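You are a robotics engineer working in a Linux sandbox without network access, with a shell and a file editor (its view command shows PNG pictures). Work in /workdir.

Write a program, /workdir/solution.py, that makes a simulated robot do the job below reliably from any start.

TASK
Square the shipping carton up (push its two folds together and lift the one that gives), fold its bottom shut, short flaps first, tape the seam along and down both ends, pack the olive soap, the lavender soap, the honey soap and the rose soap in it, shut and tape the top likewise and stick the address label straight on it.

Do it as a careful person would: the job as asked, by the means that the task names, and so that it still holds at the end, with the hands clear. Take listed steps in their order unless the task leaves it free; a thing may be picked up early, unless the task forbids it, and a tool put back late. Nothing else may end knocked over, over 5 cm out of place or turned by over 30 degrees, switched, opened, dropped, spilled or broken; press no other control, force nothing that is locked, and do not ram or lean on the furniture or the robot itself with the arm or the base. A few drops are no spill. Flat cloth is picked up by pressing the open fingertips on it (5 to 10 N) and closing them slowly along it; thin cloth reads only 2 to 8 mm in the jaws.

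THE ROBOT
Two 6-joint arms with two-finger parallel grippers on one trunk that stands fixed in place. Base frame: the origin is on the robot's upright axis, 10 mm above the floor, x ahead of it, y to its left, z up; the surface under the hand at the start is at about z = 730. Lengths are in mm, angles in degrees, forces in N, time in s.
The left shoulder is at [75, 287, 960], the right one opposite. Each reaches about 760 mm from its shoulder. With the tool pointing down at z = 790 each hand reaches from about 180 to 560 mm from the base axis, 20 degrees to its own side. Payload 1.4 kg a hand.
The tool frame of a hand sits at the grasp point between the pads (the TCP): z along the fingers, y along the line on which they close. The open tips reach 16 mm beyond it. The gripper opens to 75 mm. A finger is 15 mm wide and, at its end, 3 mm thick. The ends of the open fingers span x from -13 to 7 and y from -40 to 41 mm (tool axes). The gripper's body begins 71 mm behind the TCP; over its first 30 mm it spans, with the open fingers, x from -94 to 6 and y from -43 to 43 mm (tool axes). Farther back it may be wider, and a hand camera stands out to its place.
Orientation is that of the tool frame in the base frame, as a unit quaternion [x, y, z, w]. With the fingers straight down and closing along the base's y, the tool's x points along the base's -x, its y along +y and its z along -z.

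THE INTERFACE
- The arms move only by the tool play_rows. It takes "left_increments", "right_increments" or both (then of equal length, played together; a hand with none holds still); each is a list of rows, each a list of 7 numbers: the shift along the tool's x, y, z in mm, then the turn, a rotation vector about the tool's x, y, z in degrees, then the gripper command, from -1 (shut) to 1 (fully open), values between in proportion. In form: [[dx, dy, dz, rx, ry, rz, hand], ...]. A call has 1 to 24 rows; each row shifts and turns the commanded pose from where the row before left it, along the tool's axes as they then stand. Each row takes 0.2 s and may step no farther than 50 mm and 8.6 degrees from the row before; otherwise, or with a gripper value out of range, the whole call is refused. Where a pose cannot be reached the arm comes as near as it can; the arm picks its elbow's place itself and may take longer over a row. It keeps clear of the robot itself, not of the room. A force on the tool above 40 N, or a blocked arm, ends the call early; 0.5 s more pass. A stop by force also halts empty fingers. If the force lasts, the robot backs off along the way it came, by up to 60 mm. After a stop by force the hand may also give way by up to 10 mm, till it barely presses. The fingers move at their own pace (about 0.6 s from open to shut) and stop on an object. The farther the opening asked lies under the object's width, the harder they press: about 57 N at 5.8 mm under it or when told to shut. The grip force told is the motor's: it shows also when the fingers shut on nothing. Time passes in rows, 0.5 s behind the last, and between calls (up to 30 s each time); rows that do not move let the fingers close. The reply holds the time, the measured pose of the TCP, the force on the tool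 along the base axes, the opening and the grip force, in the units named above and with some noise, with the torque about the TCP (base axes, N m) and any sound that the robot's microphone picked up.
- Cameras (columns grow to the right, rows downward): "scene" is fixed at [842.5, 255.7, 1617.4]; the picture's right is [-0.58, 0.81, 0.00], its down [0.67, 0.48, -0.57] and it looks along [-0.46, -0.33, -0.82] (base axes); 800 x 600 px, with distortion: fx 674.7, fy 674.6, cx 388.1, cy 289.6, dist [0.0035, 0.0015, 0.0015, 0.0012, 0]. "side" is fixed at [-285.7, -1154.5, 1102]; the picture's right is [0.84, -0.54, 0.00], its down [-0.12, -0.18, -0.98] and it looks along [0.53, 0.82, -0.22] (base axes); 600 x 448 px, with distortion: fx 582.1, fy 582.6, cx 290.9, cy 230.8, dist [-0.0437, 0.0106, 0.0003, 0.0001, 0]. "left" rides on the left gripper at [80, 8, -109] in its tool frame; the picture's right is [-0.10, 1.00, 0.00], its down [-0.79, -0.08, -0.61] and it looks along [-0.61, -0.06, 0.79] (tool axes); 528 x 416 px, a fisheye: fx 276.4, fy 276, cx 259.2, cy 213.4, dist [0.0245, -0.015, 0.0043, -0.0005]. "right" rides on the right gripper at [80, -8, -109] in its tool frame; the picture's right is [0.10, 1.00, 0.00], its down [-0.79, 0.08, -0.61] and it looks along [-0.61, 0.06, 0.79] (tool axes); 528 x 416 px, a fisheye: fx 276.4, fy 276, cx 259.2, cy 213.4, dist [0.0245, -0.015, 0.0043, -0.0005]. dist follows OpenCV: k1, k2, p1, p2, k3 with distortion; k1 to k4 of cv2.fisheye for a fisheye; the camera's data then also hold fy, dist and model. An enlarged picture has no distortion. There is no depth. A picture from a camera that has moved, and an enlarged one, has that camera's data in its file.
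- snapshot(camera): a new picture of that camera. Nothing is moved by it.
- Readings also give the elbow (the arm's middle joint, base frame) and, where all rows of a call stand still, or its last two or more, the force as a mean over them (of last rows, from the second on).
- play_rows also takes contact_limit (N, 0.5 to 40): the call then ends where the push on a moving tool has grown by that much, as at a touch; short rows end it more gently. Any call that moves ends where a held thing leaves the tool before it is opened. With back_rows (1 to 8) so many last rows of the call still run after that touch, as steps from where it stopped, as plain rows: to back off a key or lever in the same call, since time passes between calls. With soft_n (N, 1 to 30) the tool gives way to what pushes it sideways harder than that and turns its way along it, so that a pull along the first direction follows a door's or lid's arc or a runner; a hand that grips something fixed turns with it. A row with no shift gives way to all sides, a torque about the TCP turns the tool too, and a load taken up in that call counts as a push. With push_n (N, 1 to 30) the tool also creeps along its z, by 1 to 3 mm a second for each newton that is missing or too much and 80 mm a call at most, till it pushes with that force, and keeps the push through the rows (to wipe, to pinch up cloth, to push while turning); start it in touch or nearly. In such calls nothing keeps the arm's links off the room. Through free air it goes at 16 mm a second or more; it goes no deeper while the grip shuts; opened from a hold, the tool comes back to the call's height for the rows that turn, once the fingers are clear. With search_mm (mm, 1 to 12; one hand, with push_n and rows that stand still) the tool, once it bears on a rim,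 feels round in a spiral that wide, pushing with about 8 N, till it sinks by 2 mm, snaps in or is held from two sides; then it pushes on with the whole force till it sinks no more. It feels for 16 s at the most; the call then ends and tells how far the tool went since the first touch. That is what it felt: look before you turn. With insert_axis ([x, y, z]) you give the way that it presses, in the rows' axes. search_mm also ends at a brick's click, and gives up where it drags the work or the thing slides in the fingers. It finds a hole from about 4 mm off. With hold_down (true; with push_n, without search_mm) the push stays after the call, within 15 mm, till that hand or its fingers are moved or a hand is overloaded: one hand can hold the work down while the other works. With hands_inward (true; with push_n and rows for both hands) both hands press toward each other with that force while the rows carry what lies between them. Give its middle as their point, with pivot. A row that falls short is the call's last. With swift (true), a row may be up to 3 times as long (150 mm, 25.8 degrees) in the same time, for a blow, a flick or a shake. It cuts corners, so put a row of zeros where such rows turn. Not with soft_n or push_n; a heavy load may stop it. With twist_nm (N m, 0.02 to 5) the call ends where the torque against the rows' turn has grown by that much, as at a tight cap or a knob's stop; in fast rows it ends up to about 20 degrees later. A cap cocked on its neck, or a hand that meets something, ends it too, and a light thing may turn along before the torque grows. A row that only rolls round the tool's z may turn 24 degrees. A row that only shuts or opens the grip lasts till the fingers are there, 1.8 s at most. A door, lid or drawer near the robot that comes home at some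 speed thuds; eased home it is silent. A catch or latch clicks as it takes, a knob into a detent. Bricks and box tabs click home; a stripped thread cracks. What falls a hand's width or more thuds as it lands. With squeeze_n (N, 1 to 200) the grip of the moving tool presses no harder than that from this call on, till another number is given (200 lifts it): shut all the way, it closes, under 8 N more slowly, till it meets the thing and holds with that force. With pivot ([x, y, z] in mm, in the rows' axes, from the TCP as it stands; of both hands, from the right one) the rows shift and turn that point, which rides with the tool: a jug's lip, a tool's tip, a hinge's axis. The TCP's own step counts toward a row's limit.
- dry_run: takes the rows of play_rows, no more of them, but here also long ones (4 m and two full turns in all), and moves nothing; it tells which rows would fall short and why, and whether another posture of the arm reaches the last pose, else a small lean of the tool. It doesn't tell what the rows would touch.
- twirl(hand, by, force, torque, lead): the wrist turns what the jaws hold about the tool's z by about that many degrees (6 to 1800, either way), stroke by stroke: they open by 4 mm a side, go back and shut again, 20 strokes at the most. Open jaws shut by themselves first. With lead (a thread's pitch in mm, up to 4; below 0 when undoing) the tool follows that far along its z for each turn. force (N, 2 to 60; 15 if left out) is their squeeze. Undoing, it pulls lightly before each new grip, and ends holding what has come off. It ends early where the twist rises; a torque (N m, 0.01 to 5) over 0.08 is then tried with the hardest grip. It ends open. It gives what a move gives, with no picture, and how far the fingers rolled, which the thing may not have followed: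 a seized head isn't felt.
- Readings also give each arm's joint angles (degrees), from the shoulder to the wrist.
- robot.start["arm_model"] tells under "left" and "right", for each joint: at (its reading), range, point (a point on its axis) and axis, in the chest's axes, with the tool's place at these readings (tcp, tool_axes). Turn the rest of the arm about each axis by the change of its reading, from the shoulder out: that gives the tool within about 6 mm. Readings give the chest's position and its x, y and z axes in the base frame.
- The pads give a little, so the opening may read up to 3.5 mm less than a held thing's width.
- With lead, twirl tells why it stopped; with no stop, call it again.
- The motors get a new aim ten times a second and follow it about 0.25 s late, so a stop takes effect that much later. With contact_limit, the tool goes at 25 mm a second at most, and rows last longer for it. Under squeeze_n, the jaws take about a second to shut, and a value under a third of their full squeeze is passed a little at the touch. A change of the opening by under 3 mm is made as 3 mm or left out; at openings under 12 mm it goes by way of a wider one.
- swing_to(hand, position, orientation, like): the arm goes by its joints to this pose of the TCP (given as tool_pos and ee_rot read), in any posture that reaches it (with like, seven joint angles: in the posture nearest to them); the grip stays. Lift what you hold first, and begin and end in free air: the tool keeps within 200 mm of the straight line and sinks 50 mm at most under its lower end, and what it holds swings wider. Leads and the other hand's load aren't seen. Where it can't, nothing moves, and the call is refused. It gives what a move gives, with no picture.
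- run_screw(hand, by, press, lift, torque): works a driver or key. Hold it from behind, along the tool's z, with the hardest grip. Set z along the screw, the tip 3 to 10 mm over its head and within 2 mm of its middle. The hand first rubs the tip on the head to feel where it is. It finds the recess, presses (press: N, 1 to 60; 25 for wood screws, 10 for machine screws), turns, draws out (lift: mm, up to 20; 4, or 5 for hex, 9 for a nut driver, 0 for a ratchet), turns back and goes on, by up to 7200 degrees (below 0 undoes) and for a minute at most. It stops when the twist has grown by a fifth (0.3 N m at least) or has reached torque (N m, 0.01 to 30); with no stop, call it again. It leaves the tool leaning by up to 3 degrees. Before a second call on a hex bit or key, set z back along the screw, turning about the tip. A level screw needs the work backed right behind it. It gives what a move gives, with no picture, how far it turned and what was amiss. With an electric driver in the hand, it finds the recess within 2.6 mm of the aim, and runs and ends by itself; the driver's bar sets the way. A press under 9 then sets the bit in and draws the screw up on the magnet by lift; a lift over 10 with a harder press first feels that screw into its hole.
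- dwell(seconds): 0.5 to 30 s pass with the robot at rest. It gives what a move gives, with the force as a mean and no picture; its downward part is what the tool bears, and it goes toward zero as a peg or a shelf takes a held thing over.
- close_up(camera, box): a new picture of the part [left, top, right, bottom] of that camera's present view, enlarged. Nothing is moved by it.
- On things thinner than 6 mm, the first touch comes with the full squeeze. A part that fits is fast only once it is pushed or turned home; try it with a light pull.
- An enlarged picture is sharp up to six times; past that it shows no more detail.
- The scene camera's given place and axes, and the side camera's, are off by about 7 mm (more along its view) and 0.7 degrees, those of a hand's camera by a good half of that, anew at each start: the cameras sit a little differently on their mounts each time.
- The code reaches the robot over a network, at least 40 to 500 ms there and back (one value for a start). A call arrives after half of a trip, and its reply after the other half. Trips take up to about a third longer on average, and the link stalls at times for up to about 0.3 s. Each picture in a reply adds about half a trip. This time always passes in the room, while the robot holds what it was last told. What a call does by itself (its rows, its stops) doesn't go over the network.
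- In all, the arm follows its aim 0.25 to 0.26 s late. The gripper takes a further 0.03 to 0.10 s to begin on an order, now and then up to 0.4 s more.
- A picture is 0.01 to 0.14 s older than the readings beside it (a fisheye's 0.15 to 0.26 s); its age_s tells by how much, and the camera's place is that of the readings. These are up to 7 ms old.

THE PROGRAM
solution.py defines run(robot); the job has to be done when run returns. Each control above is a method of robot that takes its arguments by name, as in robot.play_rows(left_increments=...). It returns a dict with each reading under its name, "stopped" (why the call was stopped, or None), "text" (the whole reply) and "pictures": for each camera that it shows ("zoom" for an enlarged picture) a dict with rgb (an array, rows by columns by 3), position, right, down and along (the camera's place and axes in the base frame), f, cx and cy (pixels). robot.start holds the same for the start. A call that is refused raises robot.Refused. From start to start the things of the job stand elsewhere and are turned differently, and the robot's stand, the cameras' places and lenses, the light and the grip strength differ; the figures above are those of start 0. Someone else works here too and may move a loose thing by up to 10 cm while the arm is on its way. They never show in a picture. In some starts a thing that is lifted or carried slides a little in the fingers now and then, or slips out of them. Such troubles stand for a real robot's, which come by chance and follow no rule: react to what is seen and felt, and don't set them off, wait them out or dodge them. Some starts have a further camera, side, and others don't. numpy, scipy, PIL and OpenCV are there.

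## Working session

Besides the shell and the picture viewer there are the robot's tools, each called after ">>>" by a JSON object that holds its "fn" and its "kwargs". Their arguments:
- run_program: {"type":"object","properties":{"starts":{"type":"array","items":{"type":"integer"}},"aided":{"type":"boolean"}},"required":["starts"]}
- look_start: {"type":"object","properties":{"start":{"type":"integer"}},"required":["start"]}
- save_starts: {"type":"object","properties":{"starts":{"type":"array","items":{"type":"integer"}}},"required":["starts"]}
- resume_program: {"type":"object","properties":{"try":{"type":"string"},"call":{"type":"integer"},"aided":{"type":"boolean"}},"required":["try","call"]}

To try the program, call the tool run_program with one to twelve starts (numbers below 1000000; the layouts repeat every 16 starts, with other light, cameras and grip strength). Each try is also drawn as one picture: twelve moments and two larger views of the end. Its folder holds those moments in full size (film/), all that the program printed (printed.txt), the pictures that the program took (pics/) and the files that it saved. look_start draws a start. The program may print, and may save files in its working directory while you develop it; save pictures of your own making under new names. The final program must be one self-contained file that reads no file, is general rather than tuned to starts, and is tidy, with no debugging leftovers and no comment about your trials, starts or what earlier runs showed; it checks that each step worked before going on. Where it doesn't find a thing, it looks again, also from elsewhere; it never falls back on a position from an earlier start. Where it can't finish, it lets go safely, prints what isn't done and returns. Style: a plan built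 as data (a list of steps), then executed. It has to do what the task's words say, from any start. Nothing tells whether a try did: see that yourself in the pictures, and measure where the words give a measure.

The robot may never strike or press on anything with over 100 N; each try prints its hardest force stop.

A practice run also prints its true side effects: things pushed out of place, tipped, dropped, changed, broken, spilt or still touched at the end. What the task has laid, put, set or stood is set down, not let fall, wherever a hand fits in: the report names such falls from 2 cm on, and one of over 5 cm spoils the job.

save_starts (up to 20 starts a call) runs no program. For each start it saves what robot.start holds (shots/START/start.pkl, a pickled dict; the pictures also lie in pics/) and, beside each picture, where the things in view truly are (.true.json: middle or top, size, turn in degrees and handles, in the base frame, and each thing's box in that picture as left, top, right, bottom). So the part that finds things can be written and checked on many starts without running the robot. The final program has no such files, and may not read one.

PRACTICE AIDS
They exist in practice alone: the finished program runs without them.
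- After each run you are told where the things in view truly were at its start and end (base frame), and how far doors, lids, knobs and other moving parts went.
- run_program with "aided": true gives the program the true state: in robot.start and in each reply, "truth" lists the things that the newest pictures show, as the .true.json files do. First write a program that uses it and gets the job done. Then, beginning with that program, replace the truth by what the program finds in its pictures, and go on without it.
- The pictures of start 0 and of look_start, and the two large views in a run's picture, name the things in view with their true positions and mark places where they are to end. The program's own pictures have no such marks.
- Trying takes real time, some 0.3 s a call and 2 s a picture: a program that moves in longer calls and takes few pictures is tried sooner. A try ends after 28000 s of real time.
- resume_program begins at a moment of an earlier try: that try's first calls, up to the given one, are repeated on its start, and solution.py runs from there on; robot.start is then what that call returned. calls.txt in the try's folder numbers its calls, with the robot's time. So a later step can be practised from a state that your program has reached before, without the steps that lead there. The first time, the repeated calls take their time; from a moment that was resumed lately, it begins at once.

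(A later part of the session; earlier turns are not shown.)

```bash
cd /workdir && cat src/ab_room.py src/d_see.py
```

```text
# ---------------------------------------------------------------- keeping clear

class Trouble(Exception):
    """A step did not come out as it should."""


def check(fact, otherwise):
    if not fact:
        raise Trouble(otherwise)


def block(place, low, high):
    """A solid box, given by two opposite corners in the axes of a pose."""
    low, high = vec(*low), vec(*high)
    return inv(place @ pose((low + high) / 2)), np.abs(high - low) / 2


BEAM = block(np.eye(4), (-100, -440, 700), (140, 440, 895))
MAST = block(np.eye(4), (-200, -90, 895), (20, 90, 1800))
BEAM_CORE = block(np.eye(4), (-100, -430, 835), (138, 430, 835))
NO_LOAD = np.zeros((0, 4))
FINGER = np.array([(6, 3, 16), (-6, 3, 16), (6, 6, 0), (-19, 6, 0), (6, 12, -16), (-14, 12, -16), (-34, 12, -16),
                   (7, 20, -33), (-20, 20, -33), (-52, 20, -33), (8, 28, -50), (-18, 28, -50), (-44, 28, -50),
                   (-72, 26, -44), (-94, 28, -52)], float)  # x, thickness, z
FINGERS = np.array([(x, s * y, z, 0) for x, thickness, z in FINGER for y in (0, thickness) for s in (-1, 1)])
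PALM = np.array([(x, y, z, 0) for x in (-94, -68, -42, -16, 9) for y in (-43, 43) for z in (-68, -87)]
                + [(-44, 0, z, 30) for z in (-105, -135, -170)] + [(x, 0, -123, 9) for x in (5, 25, 45, 65)]
                + [(-78, 0, -90, 18), (-5, 0, -75, 14), (86, 0, -121, 22)], float)  # balls: x, y, z, radius
JAW = ((0, 2, 10, 9), (-8, 3, -10, 15), (-6, 8, -34, 16), (-34, 6, -29, 15), (-8, 15, -56, 19), (-46, 14, -54, 19), (-82, 18, -57, 16))
JAWS = np.array([vec(*ball) * (1, s, 1, 1) for ball in JAW for s in (-1, 1)])
FIST = np.array([(-22, 0, -78, 36), (-66, 0, -78, 36), (-44, 0, -125, 33), (-44, 0, -170, 30), (10, 0, -123, 14),
                 (36, 0, -123, 13), (60, 0, -123, 13), (86, 0, -121, 20)], float)
ARM = [(1, (0, 0, 90, 40)), (1, (0, 0, 180, 42)), (2, (0, 0, 0, 57)), (2, (-53, 40, 31, 46)), (2, (-53, -40, 31, 46)),
       (2, (-60, 0, 95, 35)), (2, (-64, 0, 135, 35)), (2, (-64, 0, 172, 35)), (2, (-61, 0, 215, 44)), (3, (-2, 0, 3, 48)),
       (3, (-5, 0, 27, 43)), (3, (-68, 0, 58, 34)), (3, (-72, 0, 82, 31)), (4, (0, 0, 12, 30))]  # joint, ball
ATTITUDES = np.array([rotv(Z * way) @ rotv(Y * -tilt) @ rotv(Z * (roll - way)) @ down()
                      for tilt in range(12, 76, 8) for way in range(0, 360, 15) for roll in range(0, 360, 15)])


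def fingertips(normal, slope=15):
    """Poses that touch a plane through the origin with the very tips of the shut fingers."""
    own = np.vstack([FINGERS, PALM])
    heights = normal @ ATTITUDES @ (own[:, :3] - TIP).T - own[:, 3]
    lowest = heights[:, :8].min(1)
    rise = (heights[:, 8:] - lowest[:, None]) / np.linalg.norm(own[8:, :3] - TIP, axis=1)
    return np.array([touching(-lowest[k] * normal, ATTITUDES[k]) for k in np.flatnonzero(rise.min(1) > sn(slope))])


def slipping(tips, normal):
    """How readily shut fingertips in these poses slide on a plane, from 0 to 1. They bite only when they lean sideways."""
    own = np.abs(normal @ tips[:, :3, :3])
    return np.maximum(step(own[:, 1], 0.6, 0.25), step(own[:, 0], 0.3, 0.55))


def placed(side, q, own):
    """Centres and radii of the arm's balls and of those that ride with the tool, at one or many postures."""
    frames = chain(side, q)
    tool = own[..., :3] @ np.swapaxes(frames[6][..., :3, :3], -1, -2) + frames[6][..., None, :3, 3]
    arm = np.stack([frames[j][..., :3, :3] @ ball[:3] + frames[j][..., :3, 3] for j, ball in ARM], axis=-2)
    return np.concatenate([tool, arm], axis=-2), np.r_[own.reshape(-1, *own.shape[-2:])[0, :, 3], [ball[3] for _, ball in ARM]]


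def opened(fingers, opening, *rest):
    """A hand's balls with its fingers at one or many openings."""
    own = np.vstack([fingers, *rest])
    spread = np.zeros(own.shape)
    spread[:len(fingers), 1] = np.resize((-0.5, 0.5), len(fingers))
    return own + np.multiply.outer(opening, spread)


def bulk(side, q, opening, load):
    return placed(side, q, opened(JAWS, opening, FIST, load))


def sweep(side, poses, opening, load=NO_LOAD, margin=0):
    """An arm's balls at some poses: their centres where they truly are and where the robot reckons, and their radii."""
    q = inverse(side, np.array(poses))[0]
    centres, radii = bulk(side, [q, q - ZERO_ERRORS[side]], opening, load)
    return centres.reshape(2, -1, 3), np.tile(radii + margin, len(q))


def hidden(eyes, points, centres, radii):
    """Whether a ball lies between each eye and each point."""
    line = points - eyes[..., None, :]
    off = centres - eyes[..., None, :]
    length = (line**2).sum(-1)[..., None]
    both = line @ np.swapaxes(off, -1, -2)
    s = np.clip(both / length, 0, 1)
    return ((off**2).sum(-1)[..., None, :] - 2 * s * both + s * s * length < radii**2).any(-1)


def distance(points, solids):
    """How far points lie outside the nearest of the solids (negative: inside)."""
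    least = np.full(np.shape(points)[:-1], 999.0)
    for inside, half in solids:
        d = np.abs(apply(inside, points)) - half
        least = np.minimum(least, np.linalg.norm(np.maximum(d, 0), axis=-1) + np.minimum(d.max(-1), 0))
    return least


def off_body(points, radii):
    """How far an arm's balls stay outside the zones that the robot keeps free round its beam and that arm's upper part."""
    lower, upper = (points[..., k - len(ARM), None, None, :] for k in (0, 1))
    line = lower + (upper - lower) * np.linspace(-1, 1, 4)[:, None]
    tips_and_camera = points[..., (0, 1, len(FINGERS) + len(PALM) - 1), None, :]
    return np.minimum((distance(points, [BEAM_CORE]) - 30 - np.maximum(radii, 22)).min(-1),
                      np.linalg.norm(tips_and_camera - line, axis=-1).min((-1, -2)) - 80)


def lattice(low, high, gap=45):
    return np.array(list(product(*(np.linspace(a, b, 2 + int((b - a) / gap)) for a, b in zip(low, high)))))


def carried(poses, points):
    """Points given in the axes of a pose, at each of many poses."""
    poses = np.asarray(poses)
    return np.asarray(points, float) @ np.swapaxes(poses[..., :3, :3], -1, -2) + poses[..., None, :3, 3]


class Room:
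    """The obstacles round one arm, and the force that its fingertips are to exert among them."""

    def __init__(self, table, solids, other=None, push=None):
        self.table, self.solids, self.other, self.push = table, solids, other, push

    def clearance(self, side, q, opening=0.0, load=NO_LOAD):
        own = opened(FINGERS, opening, PALM, load)
        points, radii = placed(side, q, own)
        least = (distance(points, self.solids) - radii).min(-1)
        # The table's height is known better than the rest, and the fingertips may touch it.
        least = np.minimum(least, 3 * (points[..., 16:, 2] - radii[16:] - self.table).min(-1))
        # The robot keeps the posture that is asked for off itself, not the one that results.
        asked = (q if self.push is None else leaned(side, q, [(self.push, TIP)])) - ZERO_ERRORS[side]
        least = np.minimum(least, off_body(*placed(side, asked, own)))
        if self.other is not None:
            for posture, others in zip((q, asked), self.other[0]):
                points, radii = bulk(side, posture, opening, load)
                gaps = (cdist(points.reshape(-1, 3), others) - self.other[1]).min(1)
                least = np.minimum(least, (gaps.reshape(points.shape[:-1]) - radii).min(-1))
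        return least

    def ease(self, side, paths, opening=0.0, load=NO_LOAD):
        """A mark for each path, from its least clearance and joint margin; one over zero can be gone."""
        q, margin = inverse(side, np.asarray(paths))
        marks = 1.5 * margin.min(-1)
        fit = marks > 0
        if fit.any():
            both = np.stack([marks[fit], self.clearance(side, q[fit], opening, load).min(-1)])
            marks[fit] = np.minimum(both, 18).min(0) + 0.1 * np.minimum(both, 30).min(0) + 0.02 * np.minimum(both, 50).sum(0)
        return marks

    def choose(self, side, paths, what, opening=0.0, load=NO_LOAD, dislike=0.0, judged=slice(None)):
        """The easiest of some paths, judged by all or some of their poses."""
        paths = np.asarray(paths)
        marks = self.ease(side, paths[:, judged], opening, load)
        if marks.max() < 1:
            raise Trouble(f"the {side} hand has no clear way to {what}")
        return paths[np.where(marks < 1, -999, marks - dislike).argmax()]

    def route(self, side, start, end, opening, load):
        """Poses to go through by the joints, from one pose to another."""
        ends = [start, end]
        near = [shift(0, 0, up) @ T @ shift(0, 0, -back) for T in ends for up, back in
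                ((0, 60), (0, 130), (70, 0), (150, 0), (240, 0), (100, 80))]
        near += [pose(70 * level(way) + 80 * Z) @ T for T in ends for way in range(0, 360, 90)]
        q, margin = inverse(side, np.array(ends + near))
        high = [(a, *rest) for a in (q[0, 0], q[1, 0], 0) for rest in ((-5, 85, 55, 0, 0), (-25, 115, 45, 0, 0))]
        raised = [np.clip(a - lift, JOINT_LOW + 5, JOINT_HIGH - 5) for a in q[:2]
                  for lift in (vec(0, 15, 0, 0, 0, 0), vec(0, 35, 0, 0, 0, 0))]
        nodes = np.vstack([q[:2], q[2:][margin[2:] > 5], high, raised])
        at_ends = self.clearance(side, q[:2], opening, load) - 1
        needed = min(*at_ends, 2) - 3
        costs = np.abs((nodes[:, None] - nodes) * (1.5, 1.5, 1, 1, 1, 1)).max(-1) + 8
        least = np.full(costs.shape, np.nan)
        while True:
            before = dijkstra(costs, indices=0, return_predecessors=True)[1]
            way = [1]
            while way[0] != 0:
                way.insert(0, before[way[0]])
            untried = [(a, b) for a, b in zip(way, way[1:]) if np.isnan(least[a, b])]
            if not untried:
                break
            for a, b in untried:
                steps = np.linspace(nodes[a], nodes[b], int(costs[a, b] / 2))
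                clearance = self.clearance(side, steps, opening, load)
                wanted = (at_ends + 0.7 * np.abs(steps[:, None] - q[:2]).max(-1)).min(1, initial=25)
                least[a, b] = clearance.min()
                costs[a, b] += 20 * (wanted - clearance).max(initial=0) + 1000 * (least[a, b] < needed)
        check(least[way[:-1], way[1:]].min() >= needed, f"no way is clear for the {side} hand")
        return forward(side, nodes[way[1:]])


# ---------------------------------------------------------------- seeing

CUBE = np.array(list(product((-1, 1), repeat=3)), float)


def corners(solid):
    return apply(inv(solid[0]), CUBE * solid[1])


def moved(solids, place):
    return [(inside @ inv(place), half) for inside, half in solids]


def entry(eye, rays, solids):
    """After how many of their lengths rays first meet one of the solids."""
    first = np.full(rays.shape[:-1], np.inf)
    for inside, half in solids:
        start, along = apply(inside, eye), 1 / (rays @ inside[:3, :3].T + 1e-12)
        near, far = (-start * along - half * np.abs(along)).max(-1), (-start * along + half * np.abs(along)).min(-1)
        first = np.where((near < far) & (far > 0), np.minimum(first, near), first)
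    return first


def tints(view, cast):
    """Redness, yellowness and brightness of each pixel, all against the bare table's."""
    light = np.log(cv2.GaussianBlur(view.rgb.astype(np.float32), (0, 0), 0.6) + 10)
    unclipped = step(light.max(-1), 5.58, 5.5)
    red, yellow = (light[..., k] - light[..., k + 1] - cast[k] * unclipped for k in (0, 1))
    table = light[..., 1][(view.clear > 0.9) & (red + yellow < -0.03) & (red < 0.03)]
    return red, yellow, light[..., 1] - (np.percentile(table, 60) if table.size > 500 else 4.8)


def colour_cast(views, table):
    """By how much a camera shows the table redder and yellower than it is."""
    points = grid(np.arange(400, 650, 8), np.arange(-450, 300, 8), table)
    seen = np.vstack([np.stack([view.sample(points, tint) for tint in tints(view, (0, 0))], -1)
                      [view.sample(points, view.clear) > 0.9] for view in views])
    warmth = seen[:, 0] + seen[:, 1]
    return np.median(seen[warmth < np.percentile(warmth, 15) + 0.08, :2], axis=0) - (-0.04, -0.11)


def card_look(red, yellow, bright):
    shade = np.clip(bright, -0.6, 0)
    return 2 * step(red + yellow + 0.3 * shade, 0.05, 0.28) * step(yellow + 0.1 * shade, 0.02, 0.12) * step(red, -0.05, 0) - 1


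def soap_look(red, yellow, bright):
    shade = np.minimum(bright, 0)
    return 2 * np.maximum.reduce([step(red + 0.3 * shade, 0.03, 0.12), step(yellow + 0.3 * shade, 0.02, 0.2),
                                  step(red - yellow, 0.17, 0.27), step(bright, 0.3, 0.6)]) - 1


def packed_look(*tint):
    return np.maximum(card_look(*tint), 0.7 * soap_look(*tint) - 0.3)


def paper_look(red, yellow, bright):
    return (2 * step(bright, 0.1, 0.5) - 1) * step(np.maximum(red, yellow), 0.14, 0.07)


def red_look(red, yellow, bright):
    own = step(red - np.abs(yellow), 0.08, 0.28)
    return own - (1 - own) * step(yellow, 0.25, 0.1) * step(bright, 0.65, 0.35)


def roll_look(red, yellow, bright):
    return 2 * np.maximum(step(red + yellow, 0.1, 0.45), step(bright, 0.2, 0.6)) - 1


def table_look(red, yellow, bright):
    return 2 * step(red + yellow, 0.08, -0.06) - 1


def note_robot(view, mount):
    """Mark the pixels that the robot itself does not fill."""
    size = view.rgb.shape[1::-1]
    eye, tool = view.place[:3, 3], view.place @ inv(mount)
    view.sparse_rays = view.rays(grid(np.arange(1.5, size[0], 4), np.arange(1.5, size[1], 4), 0)[..., :2].swapaxes(0, 1))
    joints, width, load = view.arms[OTHER[view.side]]
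    centres, radii = bulk(OTHER[view.side], joints + ZERO_ERRORS[OTHER[view.side]], width, load)
    clear = ~hidden(eye, eye + 2000 * view.sparse_rays.reshape(-1, 3), centres, radii + 12)
    clear = clear.reshape(view.sparse_rays.shape[:2]) & np.isinf(entry(eye, view.sparse_rays, [BEAM]))
    clear &= np.isinf(entry(eye, view.sparse_rays, [block(tool, (-100, -92, -220), (14, 92, -61))]))
    clear &= view.sparse_rays @ view.place[:3, 2] > cs(60)
    view.clear = cv2.resize(clear.astype(np.float32), size)
    half = view.arms[view.side][1] / 2
    for s in (-1, 1):
        finger = [(x, s * (half + y), z) for x, thickness, z in (*FINGER, (8, 38, -64)) for y in (0, thickness)]
        outline = cv2.convexHull(view.project(apply(tool, finger)).astype(np.int32))
        cv2.polylines(cv2.fillConvexPoly(view.clear, outline, 0), [outline], True, 0, int(view.focal[0] / 40))


def evidence(view, look, others=(), middle=None, inland=None):
    """For each pixel: 1 where a thing shows, -1 where it surely is not, 0 where something else may hide it."""
    layer = (look(*view.tints) * view.clear).astype(np.float32)
    eye, rays = view.place[:3, 3], view.sparse_rays
    met = entry(eye, rays, [(inside, half + 3) for inside, half in others])
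    seen = np.isinf(met) if middle is None else met > np.linalg.norm(middle - eye)
    plain = np.isinf(met) if inland is None else np.isinf(met) & inland(eye, rays)
    seen, plain = (cv2.resize(mask.astype(np.float32), layer.shape[::-1]) for mask in (seen, plain))
    return seen * np.minimum(layer, layer * (0.3 + 0.7 * plain))


def from_above(views, layers, points):
    """The evidence of several views at a grid of points, the nearer and steeper ones counting more."""
    total, weights = 0, 0.03
    for view, layer in zip(views, layers):
        away = points - view.place[:3, 3]
        weight = 300 * np.abs(away[..., 2]) / (away**2).sum(-1)
        total, weights = total + weight * view.sample(points, layer), weights + weight * view.sample(points, view.clear)
    return (total / weights).astype(np.float32)


def search(views, shapes, heights, table, area=((100, 1000), (-800, 650)), yaws=range(0, 360, 10), cell=5.0):
    """The pose on the table at which cuts through a thing take in most evidence; shapes pairs layers with solids."""
    reach = int(max(np.linalg.norm(corners(solid)[:, :2], axis=1).max() for _, own in shapes for solid in own) / cell) + 1
    xs, ys = (np.arange(low - reach * cell, high + reach * cell, cell) for low, high in area)
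    offsets = cell * np.arange(-reach, reach + 1)
    scores = np.zeros((len(yaws), len(xs), len(ys)))
    for (layers, solids), height in product(shapes, heights):
        seen = from_above(views, layers, grid(xs, ys, table + height))
        for k, yaw in enumerate(yaws):
            cut = step(distance(grid(offsets, offsets, height) @ rotv(Z * yaw), solids), cell / 2, -cell / 2)
            scores[k] += cv2.filter2D(seen, -1, cut, borderType=cv2.BORDER_CONSTANT)
    scores = scores[:, reach:-reach, reach:-reach]
    k, i, j = np.unravel_index(scores.argmax(), scores.shape)
    return pose((xs[i + reach], ys[j + reach], table), rotv(Z * yaws[k]))


class Window:
    """A view's evidence round one point, without the lens's distortion."""

    def __init__(self, view, layer, middle, radius):
        self.eye = view.place[:3, 3]
        far = np.linalg.norm(middle - self.eye)
        self.axes = axes(middle - self.eye, view.place[:3, 1])
        wide = min(radius / far, 1.2)
        self.half = int(np.clip(1.5 * view.focal[0] * wide, 30, 170))
        self.focal = self.half / wide
        offsets = np.arange(-self.half, self.half + 1)
        self.layer = view.sample(self.eye + grid(offsets, offsets, self.focal).swapaxes(0, 1) @ self.axes.T, layer)
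        self.weight = 300 * far / self.focal**2  # a cell's area, counted more from close by
        self.far = far

    def cover(self, parts):
        """The evidence inside the outline of some convex parts, each given by its corners."""
        mask = np.zeros(self.layer.shape, np.uint8)
        for part in parts:
            p = (part - self.eye) @ self.axes
            uv = 16 * (self.half + self.focal * p[:, :2] / np.maximum(p[:, 2:], 10))
            cv2.fillConvexPoly(mask, cv2.convexHull(uv.astype(np.int32)), 1, shift=4)
        return self.layer[mask.view(bool)]

    def telling(self, parts):
        return np.abs(np.append(self.cover(parts), 0)).mean()**3 / self.far


def climb(score, start, steps, rounds=6):
    """The best values near a start, found in ever finer steps."""
    best, most = vec(*start), score(vec(*start))
    single = np.eye(len(best))
    tries = [s * d for d in single for s in (1, -1)]
    tries += [s * single[i] + t * single[j] for i in range(min(len(best), 4)) for j in range(i) for s in (1, -1) for t in (1, -1)]
    for size in 0.5 ** np.arange(rounds):
        for _ in range(15):
            before = most
            for way in tries:
                values = best + size * way * steps
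                if (got := score(values)) > most:
                    best, most = values, got
            if most == before:
                break
    return best


def fit(views, layers, shape, start, steps, margin=50, stiffness=0.0):
    """Bring a thing's outline onto the evidence. shape gives, for some values, the convex parts that go with each
    set of layers. Tells the values and the shares of the outline that speak for and against them."""
    points = np.vstack([part for parts in shape(vec(*start)) for part in parts])
    middle = (points.min(0) + points.max(0)) / 2
    radius = np.linalg.norm(points - middle, axis=1).max() + margin
    windows = [[Window(view, layer, middle, radius) for view, layer in zip(views, own)] for own in layers]

    def covers(values):
        return [[w.weight * w.cover(parts) for w in own] for own, parts in zip(windows, shape(values))]

    telling = np.argsort([-w.telling(shape(vec(*start))[0]) for w in windows[0]])[:7]
    windows = [[own[k] for k in telling] for own in windows]
    values = climb(lambda v: sum(cover.sum() for own in covers(v) for cover in own) - np.abs(stiffness * (v - start)).sum(),
                   start, steps)
    inside = np.concatenate([[0]] + [w.cover(parts) for own, parts in zip(windows, shape(values)) for w in own])
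    return values, np.mean(np.maximum(inside, 0)), np.mean(inside < -0.5)


def without_edges(view, solids):
    """The clear pixels of a view, but for those along the edges that some solids show."""
    eye, mask = view.place[:3, 3], view.clear.copy()
    points = np.vstack([np.linspace(own[a], own[a | bit], 60) for own in map(corners, solids)
                        for a in range(8) for bit in (1, 2, 4) if not a & bit])
    for u, v in view.project(points[entry(eye, points - eye, solids) > 0.98]):
        cv2.circle(mask, (round(u), round(v)), 4, 0, -1)
    return mask


def edge_support(view, mask, edges, solids):
    """The length of some edges along which the picture shows a step or a line, less some for where it shows none."""
    eye = view.place[:3, 3]
    points = np.linspace(edges[:, 0], edges[:, 1], 14, axis=1)[:, 1:-1]
    along = edges[:, 1:] - edges[:, :1]
    across = np.cross(points - eye, along)
    length = np.linalg.norm(across, axis=-1) / np.linalg.norm(points - eye, axis=-1)
    across /= np.linalg.norm(across, axis=-1, keepdims=True)
    a, b, c = (view.sample(points + d * across, view.tints[2]) for d in (-4, 0, 4))
    strength = step(np.abs(a - c) + 0.5 * np.abs(b - (a + c) / 2), 0.02, 0.3)
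    shown = view.sample(points, mask) * (entry(eye, points - eye, solids) > 0.98)
    return ((strength - 0.3) * shown * length).mean(1).sum()


def slid(place, values):
    return place @ pose((*values[:2], 0), rotv(Z * values[2]))


def settle(views, shapes, place):
    """The pose near a given one at which a rigid thing fits best, and the shares for and against it."""
    parts = [np.array([corners(solid) for solid in solids]) for _, solids in shapes]
    values, shown, amiss = fit(views, [layers for layers, _ in shapes],
                               lambda v: [apply(slid(place, v), own) for own in parts], (0, 0, 0), (6, 6, 4))
    return slid(place, values), shown, amiss


def table_corner(views, table, things):
    """The table's near left corner: x runs inland from its front edge, y outward over its left edge."""
    layers = [evidence(view, table_look, things) for view in views]
    cell, best = 5.0, (-np.inf, None)
    xs, ys = np.arange(-100, 900, cell), np.arange(-700, 1000, cell)
    seen = from_above(views, layers, grid(xs, ys, table))
    for yaw in np.arange(-40, 40, 0.5):
        points = grid(xs, ys, table) @ rotv(Z * yaw).T
        at = ((points[..., :2] - (xs[0], ys[0])) / cell).astype(np.float32)
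        turned = cv2.remap(seen, at[..., 1], at[..., 0], cv2.INTER_LINEAR)
        band = np.r_[-np.ones(8), 0, np.ones(8)]
        front = cv2.filter2D(turned, -1, band[:, None]).cumsum(1)
        left = cv2.filter2D(turned, -1, -band[None])[::-1].cumsum(0)[::-1]
        if (front + left).max() > best[0]:
            best = ((front + left).max(), pose(points.reshape(-1, 3)[(front + left).argmax()], rotv(Z * yaw)))
    return best[1]
```

```bash
cd /workdir && cat dev/u.py dev/k.py dev/v.py dev/stand.py dev/exp.py; sed -n 1,95p src/a_kin.py
```

```text
import sys,os; sys.path.insert(0,'/workdir/dev')
from lib import *
import pickle,glob
np.set_printoptions(precision=1,suppress=True,linewidth=200)
def views(path):
    out=[]
    for d in pickle.load(open(path,'rb')):
        v=View.__new__(View); vars(v).update(d); out.append(v)
    return out
def plan_view(v,F,xr,yr,z,res=0.5,grid=20):
    xs=np.arange(xr[0],xr[1],res); ys=np.arange(yr[1],yr[0],-res)
    G=np.stack([*np.meshgrid(xs,ys),np.full((len(ys),len(xs)),float(z))],-1)
    im=v.sample(apply(F,G))[...,::-1].copy(); o=im.copy()
    if grid:
        for x in range(int(np.ceil(xr[0]/grid))*grid,xr[1],grid):
            u=int(round((x-xr[0])/res)); cv2.line(o,(u,0),(u,9999),(0,255,0) if x else (0,255,255)); cv2.putText(im,str(x),(u+1,10),0,.33,(255,255,255))
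        for y in range(int(np.ceil(yr[0]/grid))*grid,yr[1],grid):
            u=int(round((yr[1]-y)/res)); cv2.line(o,(0,u),(9999,u),(0,255,0) if y else (0,255,255)); cv2.putText(im,str(y),(1,u-1),0,.33,(255,255,255))
    return cv2.addWeighted(im,.75,o,.25,0)
def why(side,P,solids,opening=0,other=None,load=NO_LOAD):
    q,m=inverse(side,np.array(P)); print('q',q,'margin',m)
    print('solids',[Room(0,[s]).clearance(side,q,opening,load).round() for s in solids], 'other',Room(0,[],other).clearance(side,q,opening,load).round())
def rec(path):
    d=pickle.load(open(path,'rb')); V=[]
    for e in d['views']:
        v=View.__new__(View); vars(v).update(e); v.rgb=cv2.imdecode(e['rgb'],1); V.append(v)
    d['views']=V; return d
def wire(im,v,P,col=(0,255,0),k=1,closed=True):
    P=np.asarray(P,float); Q=np.concatenate([np.linspace(a,b,8) for a,b in zip(P,np.roll(P,-1,0) if closed else P[1:])])
    cv2.polylines(im,[(((v.project(Q)+.5)*k-.5)*16).astype(np.int32)],False,col,1,cv2.LINE_AA,4)
def big(v,k=2): return cv2.resize(v.rgb[...,::-1],None,fx=k,fy=k,interpolation=cv2.INTER_CUBIC)
def mont(ims,cols,w=None,path='/workdir/dev/m.png'):
    if w: ims=[cv2.resize(i,(w,int(i.shape[0]*w/i.shape[1])),interpolation=cv2.INTER_AREA) for i in ims]
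    H=max(i.shape[0] for i in ims); W=max(i.shape[1] for i in ims); o=np.zeros((H*-(-len(ims)//cols),W*cols,3),np.uint8)
    for k,i in enumerate(ims): o[k//cols*H:k//cols*H+i.shape[0],k%cols*W:k%cols*W+i.shape[1]]=i if i.ndim==3 else i[...,None]
    cv2.imwrite(path,o)
def tpose(t): return pose(t['centre'],rotv(Z*t['yaw']))
def top(t): s=vec(*t['size'])/2; return apply(tpose(t),[s*(a,b,1) for a,b in ((-1,-1),(1,-1),(1,1),(-1,1))])
import types,time,warnings; warnings.simplefilter('ignore')
def prep(d):
    V=d['views']
    for k,v in enumerate(V):
        if not hasattr(v,'arms'):
            v.arms={h:(d['hands'][h]['joints'],d['hands'][h]['width'],NO_LOAD) for h in SIDES}
            if d['kind']=='survey': v.arms={w.side:(inverse(w.side,w.read)[0],75,NO_LOAD) for w in V[k//2*2:k//2*2+2]}
        note_robot(v,d['hands'][v.side]['mount']@d['hands'][v.side]['mount_error'])
    return V
def truths(d,T=None):
    T=T or d['allT']; o={}
    for n,t in T.items():
        k={'front wall':'carton','red tape gun':'gun','address label':'label','carton leaflet':'leaflet'}.get(n,n.split()[0] if n.endswith('soap') and 'goal' not in n else None)
        if k: o[k]=pose((*(t['handles'][0] if k=='gun' else t['centre'])[:2],d['table']),rotv(Z*(t['yaw']+90*(k in('label','leaflet')))))
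    return o
def I(v): return ','.join(str(int(round(a))) for a in v)
def draw(im,v,solids,col=(0,255,0),k=1):
    for s in solids:
        c=corners(s)
        for f in ((0,1,3,2),(4,5,7,6),(0,1,5,4),(2,3,7,6)): wire(im,v,c[list(f)],col,k)
import lib; lib.log_fit=lib.log=lambda *a:None
"""kjob(run,step): offline job from a kept state"""
import sys; sys.path.insert(0,'/workdir/dev')
from f import *
import f as _f
def kjob(run,step):
    g={}; exec(_f._src.split("d=pickle.load")[0],g); S.log=print
    d=pickle.load(open(f'/workdir/runs/{run}/s{step}.pkl','rb')); return S.load_job(g['Fake'](d),f'{run}/s{step}')
def nearest(side,T,opening=0,n=4):
    q=inverse(side,T)[0]; own=np.vstack([FINGERS,PALM]); p,r=placed(side,q,own); d=distance(p,[BEAM])-r
    print('q',I(q),*[f"{k-len(own)}:{I(p[k])}/{r[k]:.0f}={d[k]:.0f}" for k in np.argsort(d)[:n]])
import glob
def rjob(run,n):
    """offline job from a record"""
    g={}; exec(_f._src.split("d=pickle.load")[0],g); S.log=print
    d=pickle.load(open(glob.glob(f'/workdir/runs/{run}/rec_{n:04d}*')[0],'rb')); job=S.Job(S.Spy(g['Fake'](d))); rig=job.rig
    for h in SIDES: vars(rig[h]).update(d['hands'][h])
    S.ZERO_ERRORS.update(d['zero']); rig.table=d['table']; rig.things=d['things']; st=dict(d['state']); vars(job.scene).update(st.pop('scene')); vars(job).update(st); return job
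"""v.py run n n n... : draw carton records"""
from u import *
ims=[]; run=None
for a in sys.argv[1:]:
    if 'start' in a: run=a; continue
    d=rec(glob.glob(f'/workdir/runs/{run}/rec_{int(a):04d}*')[0]); v=prep(d)[-1]; im=big(v,1); st=d['state']
    if d['kind']=='carton':
        g=d['got']; draw(im,v,tube_solids(*g) if len(g)==2 else card_solids(g[0],st['rim'],g[1],g[2]))
    elif d['kind'] in KINDS: draw(im,v,moved(KINDS[d['kind']].solids,d['place']))
    ims.append(im)
    if os.environ.get('EV'):
        v.tints=tints(v,st['scene']['casts'][v.side]); e=evidence(v,globals()[os.environ['EV']]); ims.append(cv2.cvtColor((127+127*e).astype(np.uint8),cv2.COLOR_GRAY2BGR))
mont(ims,min(len(ims),int(os.environ.get('C',3))),int(os.environ.get('W',500)))

OFFLINE=bool(os.environ.get('OFFLINE')); PICS=True
def state_of(job): return dict({k:v for k,v in vars(job).items() if k not in('rig','scene')},scene={k:v for k,v in vars(job.scene).items() if k!='rig'})
def record(job,kind,views,**more):
    if OFFLINE: return
    spy=job.rig.robot; V=[]
    for v in views: d={k:a for k,a in vars(v).items() if k not in('tints','clear','sparse_rays')}; d['rgb']=cv2.imencode('.png',v.rgb)[1]; V.append(d)
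    pickle.dump(dict(kind=kind,views=V,T={n:t for n,t in spy.T.items() if t['n']>spy.moved},allT=spy.T,state=state_of(job),zero=ZERO_ERRORS,table=job.rig.table,things=job.rig.things,hands={h:vars(job.rig[h]) for h in SIDES},**more),open(f'rec_{spy.n:04d}_{kind}.pkl','wb'))
JOB=[None]
def rel(A,B): T=inv(A)@B; return I([*T[:2,3],wrap(heading(T[:3,0]),180)])
def log_fit(scene,name,views,near,place,shown,amiss):
    if near is not None: record(JOB[0],name,views,near=near,place=place); log(f'  [{scene.rig.robot.n}] {name} {views[-1].side[0]} d {rel(near,place)} q {shown*100:.0f}/{amiss*100:.0f}')
    elif shown<.38 or amiss>.1: log('  weak',name,round(shown,2),round(amiss,2))
def log_carton(job,views,state,shown,amiss,worked):
    record(job,'carton',views,got=state,worked=worked); old=job.lying if job.box is None else job.box; spy=job.rig.robot; T={n:t for n,t in spy.T.items() if t['n']>spy.moved}; tr=''
    if job.box is None: tr=[T[n]['now'] for n in('left wall','right wall') if n in T][:1]
    else:
        tr=['?']*4
        for n,t in T.items():
            if ('bottom' if job.rim>130 else 'top')+' flap' in n: tr[int(round(heading(apply(inv(state[0]),t['pivot']))/90))%4]=f"{t['now']:.0f}"
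        tr=','.join(tr)+f' sh {state[2]:.0f}/'+''.join([f"{T[n]['now']:.0f}" for n in('left wall','right wall') if n in T][:1])
    log(f'  [{spy.n}] carton {views[-1].side[0]} {I(state[0][:2,3])},{heading(state[0][:3,0]):.0f} d {rel(old,state[0])} a {I(np.ravel(state[1]))} true {tr} q {shown*100:.0f}/{amiss*100:.0f}')
def log_held(job,view,values,shown,amiss):
    record(job,'held',[view]); log(f'  [{job.rig.robot.n}] held',I(10*values),f'q {shown*100:.0f}/{amiss*100:.0f}')
def log_roller(job,top,stops):
    h=job.rig['right']; p=apply(h.pose@h.held,ROLLER)
    if len(stops)>1: log('   roller',I(apply(inv(top),p)-(stops[-1][0],0,stops[-1][1])),'at',I(stops[-1]))
    if len(stops)==2: DEV(job,'roll',(),p,380)
def DEV(job,tag,hs=(),p=None,size=480,cam='scene'):
    rig=job.rig
    if OFFLINE: return
    if hs: show(rig,tag,hs)
    if PICS and job.lying is not None: rig.robot.zoom(cam,(apply(job.lying,(60,0,60)) if job.box is None else apply(job.box,(0,0,job.rim))) if p is None else p,size,tag.split()[0])
def keep_job(job,name): keep(job.rig,name,state=state_of(job))
def load_job(robot,path):
    rig,spy,d=load(robot,path); z=dict(ZERO_ERRORS); job=Job(spy); ZERO_ERRORS.update(z); job.rig=job.scene.rig=rig; st=dict(d['state']); vars(job.scene).update(st.pop('scene')); vars(job).update(st); return job
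def dev_run(robot,first=0,last=99,path=None,tries=1,resume=()):
    if robot.start['time_s']>1:
        def miss(p): d=pickle.load(open(f'/workdir/runs/{p[0]}/s{p[1]}.pkl','rb')); return sum(np.linalg.norm(d['hands'][h]['read'][:3,3]-robot.start[h+'_tool_pos']) for h in SIDES)
        path,first=min(resume,key=miss)
    global TRIES; TRIES=tries
    job=JOB[0]=load_job(robot,f'{path}/s{first}') if path else Job(Spy(robot))
    for k,(what,do,*args) in list(enumerate(PLAN))[first:last]:
        if k>first: keep_job(job,f's{k}')
        log(f'#{k} [{job.rig.robot.n}] {job.rig.reply["time_s"]:.0f}s',what)
        if not carry_out(job,what,do,*args): log('GAVE UP'); return
    if k+1==len(PLAN): let_go(job); DEV(job,'done',(),None,400)
    keep_job(job,f's{k+1}'); log(f'#{k+1} [{job.rig.robot.n}] end')
def DEV_MISHAP(job,e):
    log(f'TROUBLE [{job.rig.robot.n}]',str(e)[:110] if isinstance(e,Trouble) else traceback.format_exc()[-900:],'@'+'>'.join(f'{x.name}' for x in traceback.extract_tb(e.__traceback__)[1:-1])); DEV(job,'fail')
def log_lift(job,lift,angle):
    if OFFLINE or angle>35: return
    r=job.rig; L=inv(job.lying); p=apply(L@r['right'].pose,(0,39*np.sign(lift[0][:3,1]@job.lying[:3,0]),16))
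    log('   lift',angle,'r',I(p),'F',I(L[:3,:3]@r['right'].force),'l',I(apply(L@r['left'].pose,TIP)),'felt',round(apply(L@lift[2],(0,39*np.sign(lift[0][:3,1]@job.lying[:3,0]),16))[2],1))
    if os.environ.get('LIFTPIC') and angle in(2,12,35): DEV(job,'lift',(),apply(job.lying,(200,0,30)),300)
def run(robot): dev_run(robot,tries=4)
import math
import re
from contextlib import suppress
from itertools import product

import numpy as np
import cv2
from scipy.spatial.distance import cdist
from scipy.spatial.transform import Rotation
from scipy.optimize import least_squares
from scipy.sparse.csgraph import dijkstra

X, Y, Z = np.eye(3)
SIDES = ("left", "right")
OTHER = {"left": "right", "right": "left"}


def vec(*a):
    return np.array(a, float)


def unit(v):
    v = np.asarray(v, float)
    return v / np.linalg.norm(v)


def rotv(v):
    """Rotation matrix of a rotation vector in degrees."""
    return cv2.Rodrigues(np.radians(np.asarray(v, float)))[0]


def logr(R):
    return Rotation.from_matrix(R).as_rotvec(degrees=True)


def pose(p=(0, 0, 0), R=None):
    T = np.eye(4)
    T[:3, 3] = p
    if R is not None:
        T[:3, :3] = R
    return T


def shift(x=0.0, y=0.0, z=0.0):
    return pose((x, y, z))


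def turn(axis, angle, about=(0, 0, 0)):
    R = rotv(np.asarray(axis, float) * angle)
    return pose(about - R @ np.asarray(about, float), R)


def inv(T):
    return pose(-T[:3, :3].T @ T[:3, 3], T[:3, :3].T)


def apply(T, p):
    return np.asarray(p, float) @ T[:3, :3].T + T[:3, 3]


def axes(z, y):
    """Tool axes with the fingers along z that close as nearly as can be along y."""
    z = unit(z)
    x = unit(np.cross(y, z))
    return np.column_stack([x, np.cross(z, x), z])


def blend(A, B, s):
    R = A[:3, :3] @ rotv(s * logr(A[:3, :3].T @ B[:3, :3]))
    return pose(A[:3, 3] + s * (B[:3, 3] - A[:3, 3]), R)


def apart(A, B):
    """Distance and angle between two poses."""
    return np.linalg.norm(A[:3, 3] - B[:3, 3]), np.linalg.norm(logr(A[:3, :3].T @ B[:3, :3]))


def wrap(a, period=360.0):
    return (a + period / 2) % period - period / 2


def step(value, low, high):
    return np.clip((value - low) / (high - low), 0, 1)


def heading(v):
    return math.degrees(math.atan2(v[1], v[0]))


def sn(angle):
    return math.sin(math.radians(angle))


def cs(angle):
    return math.cos(math.radians(angle))
```

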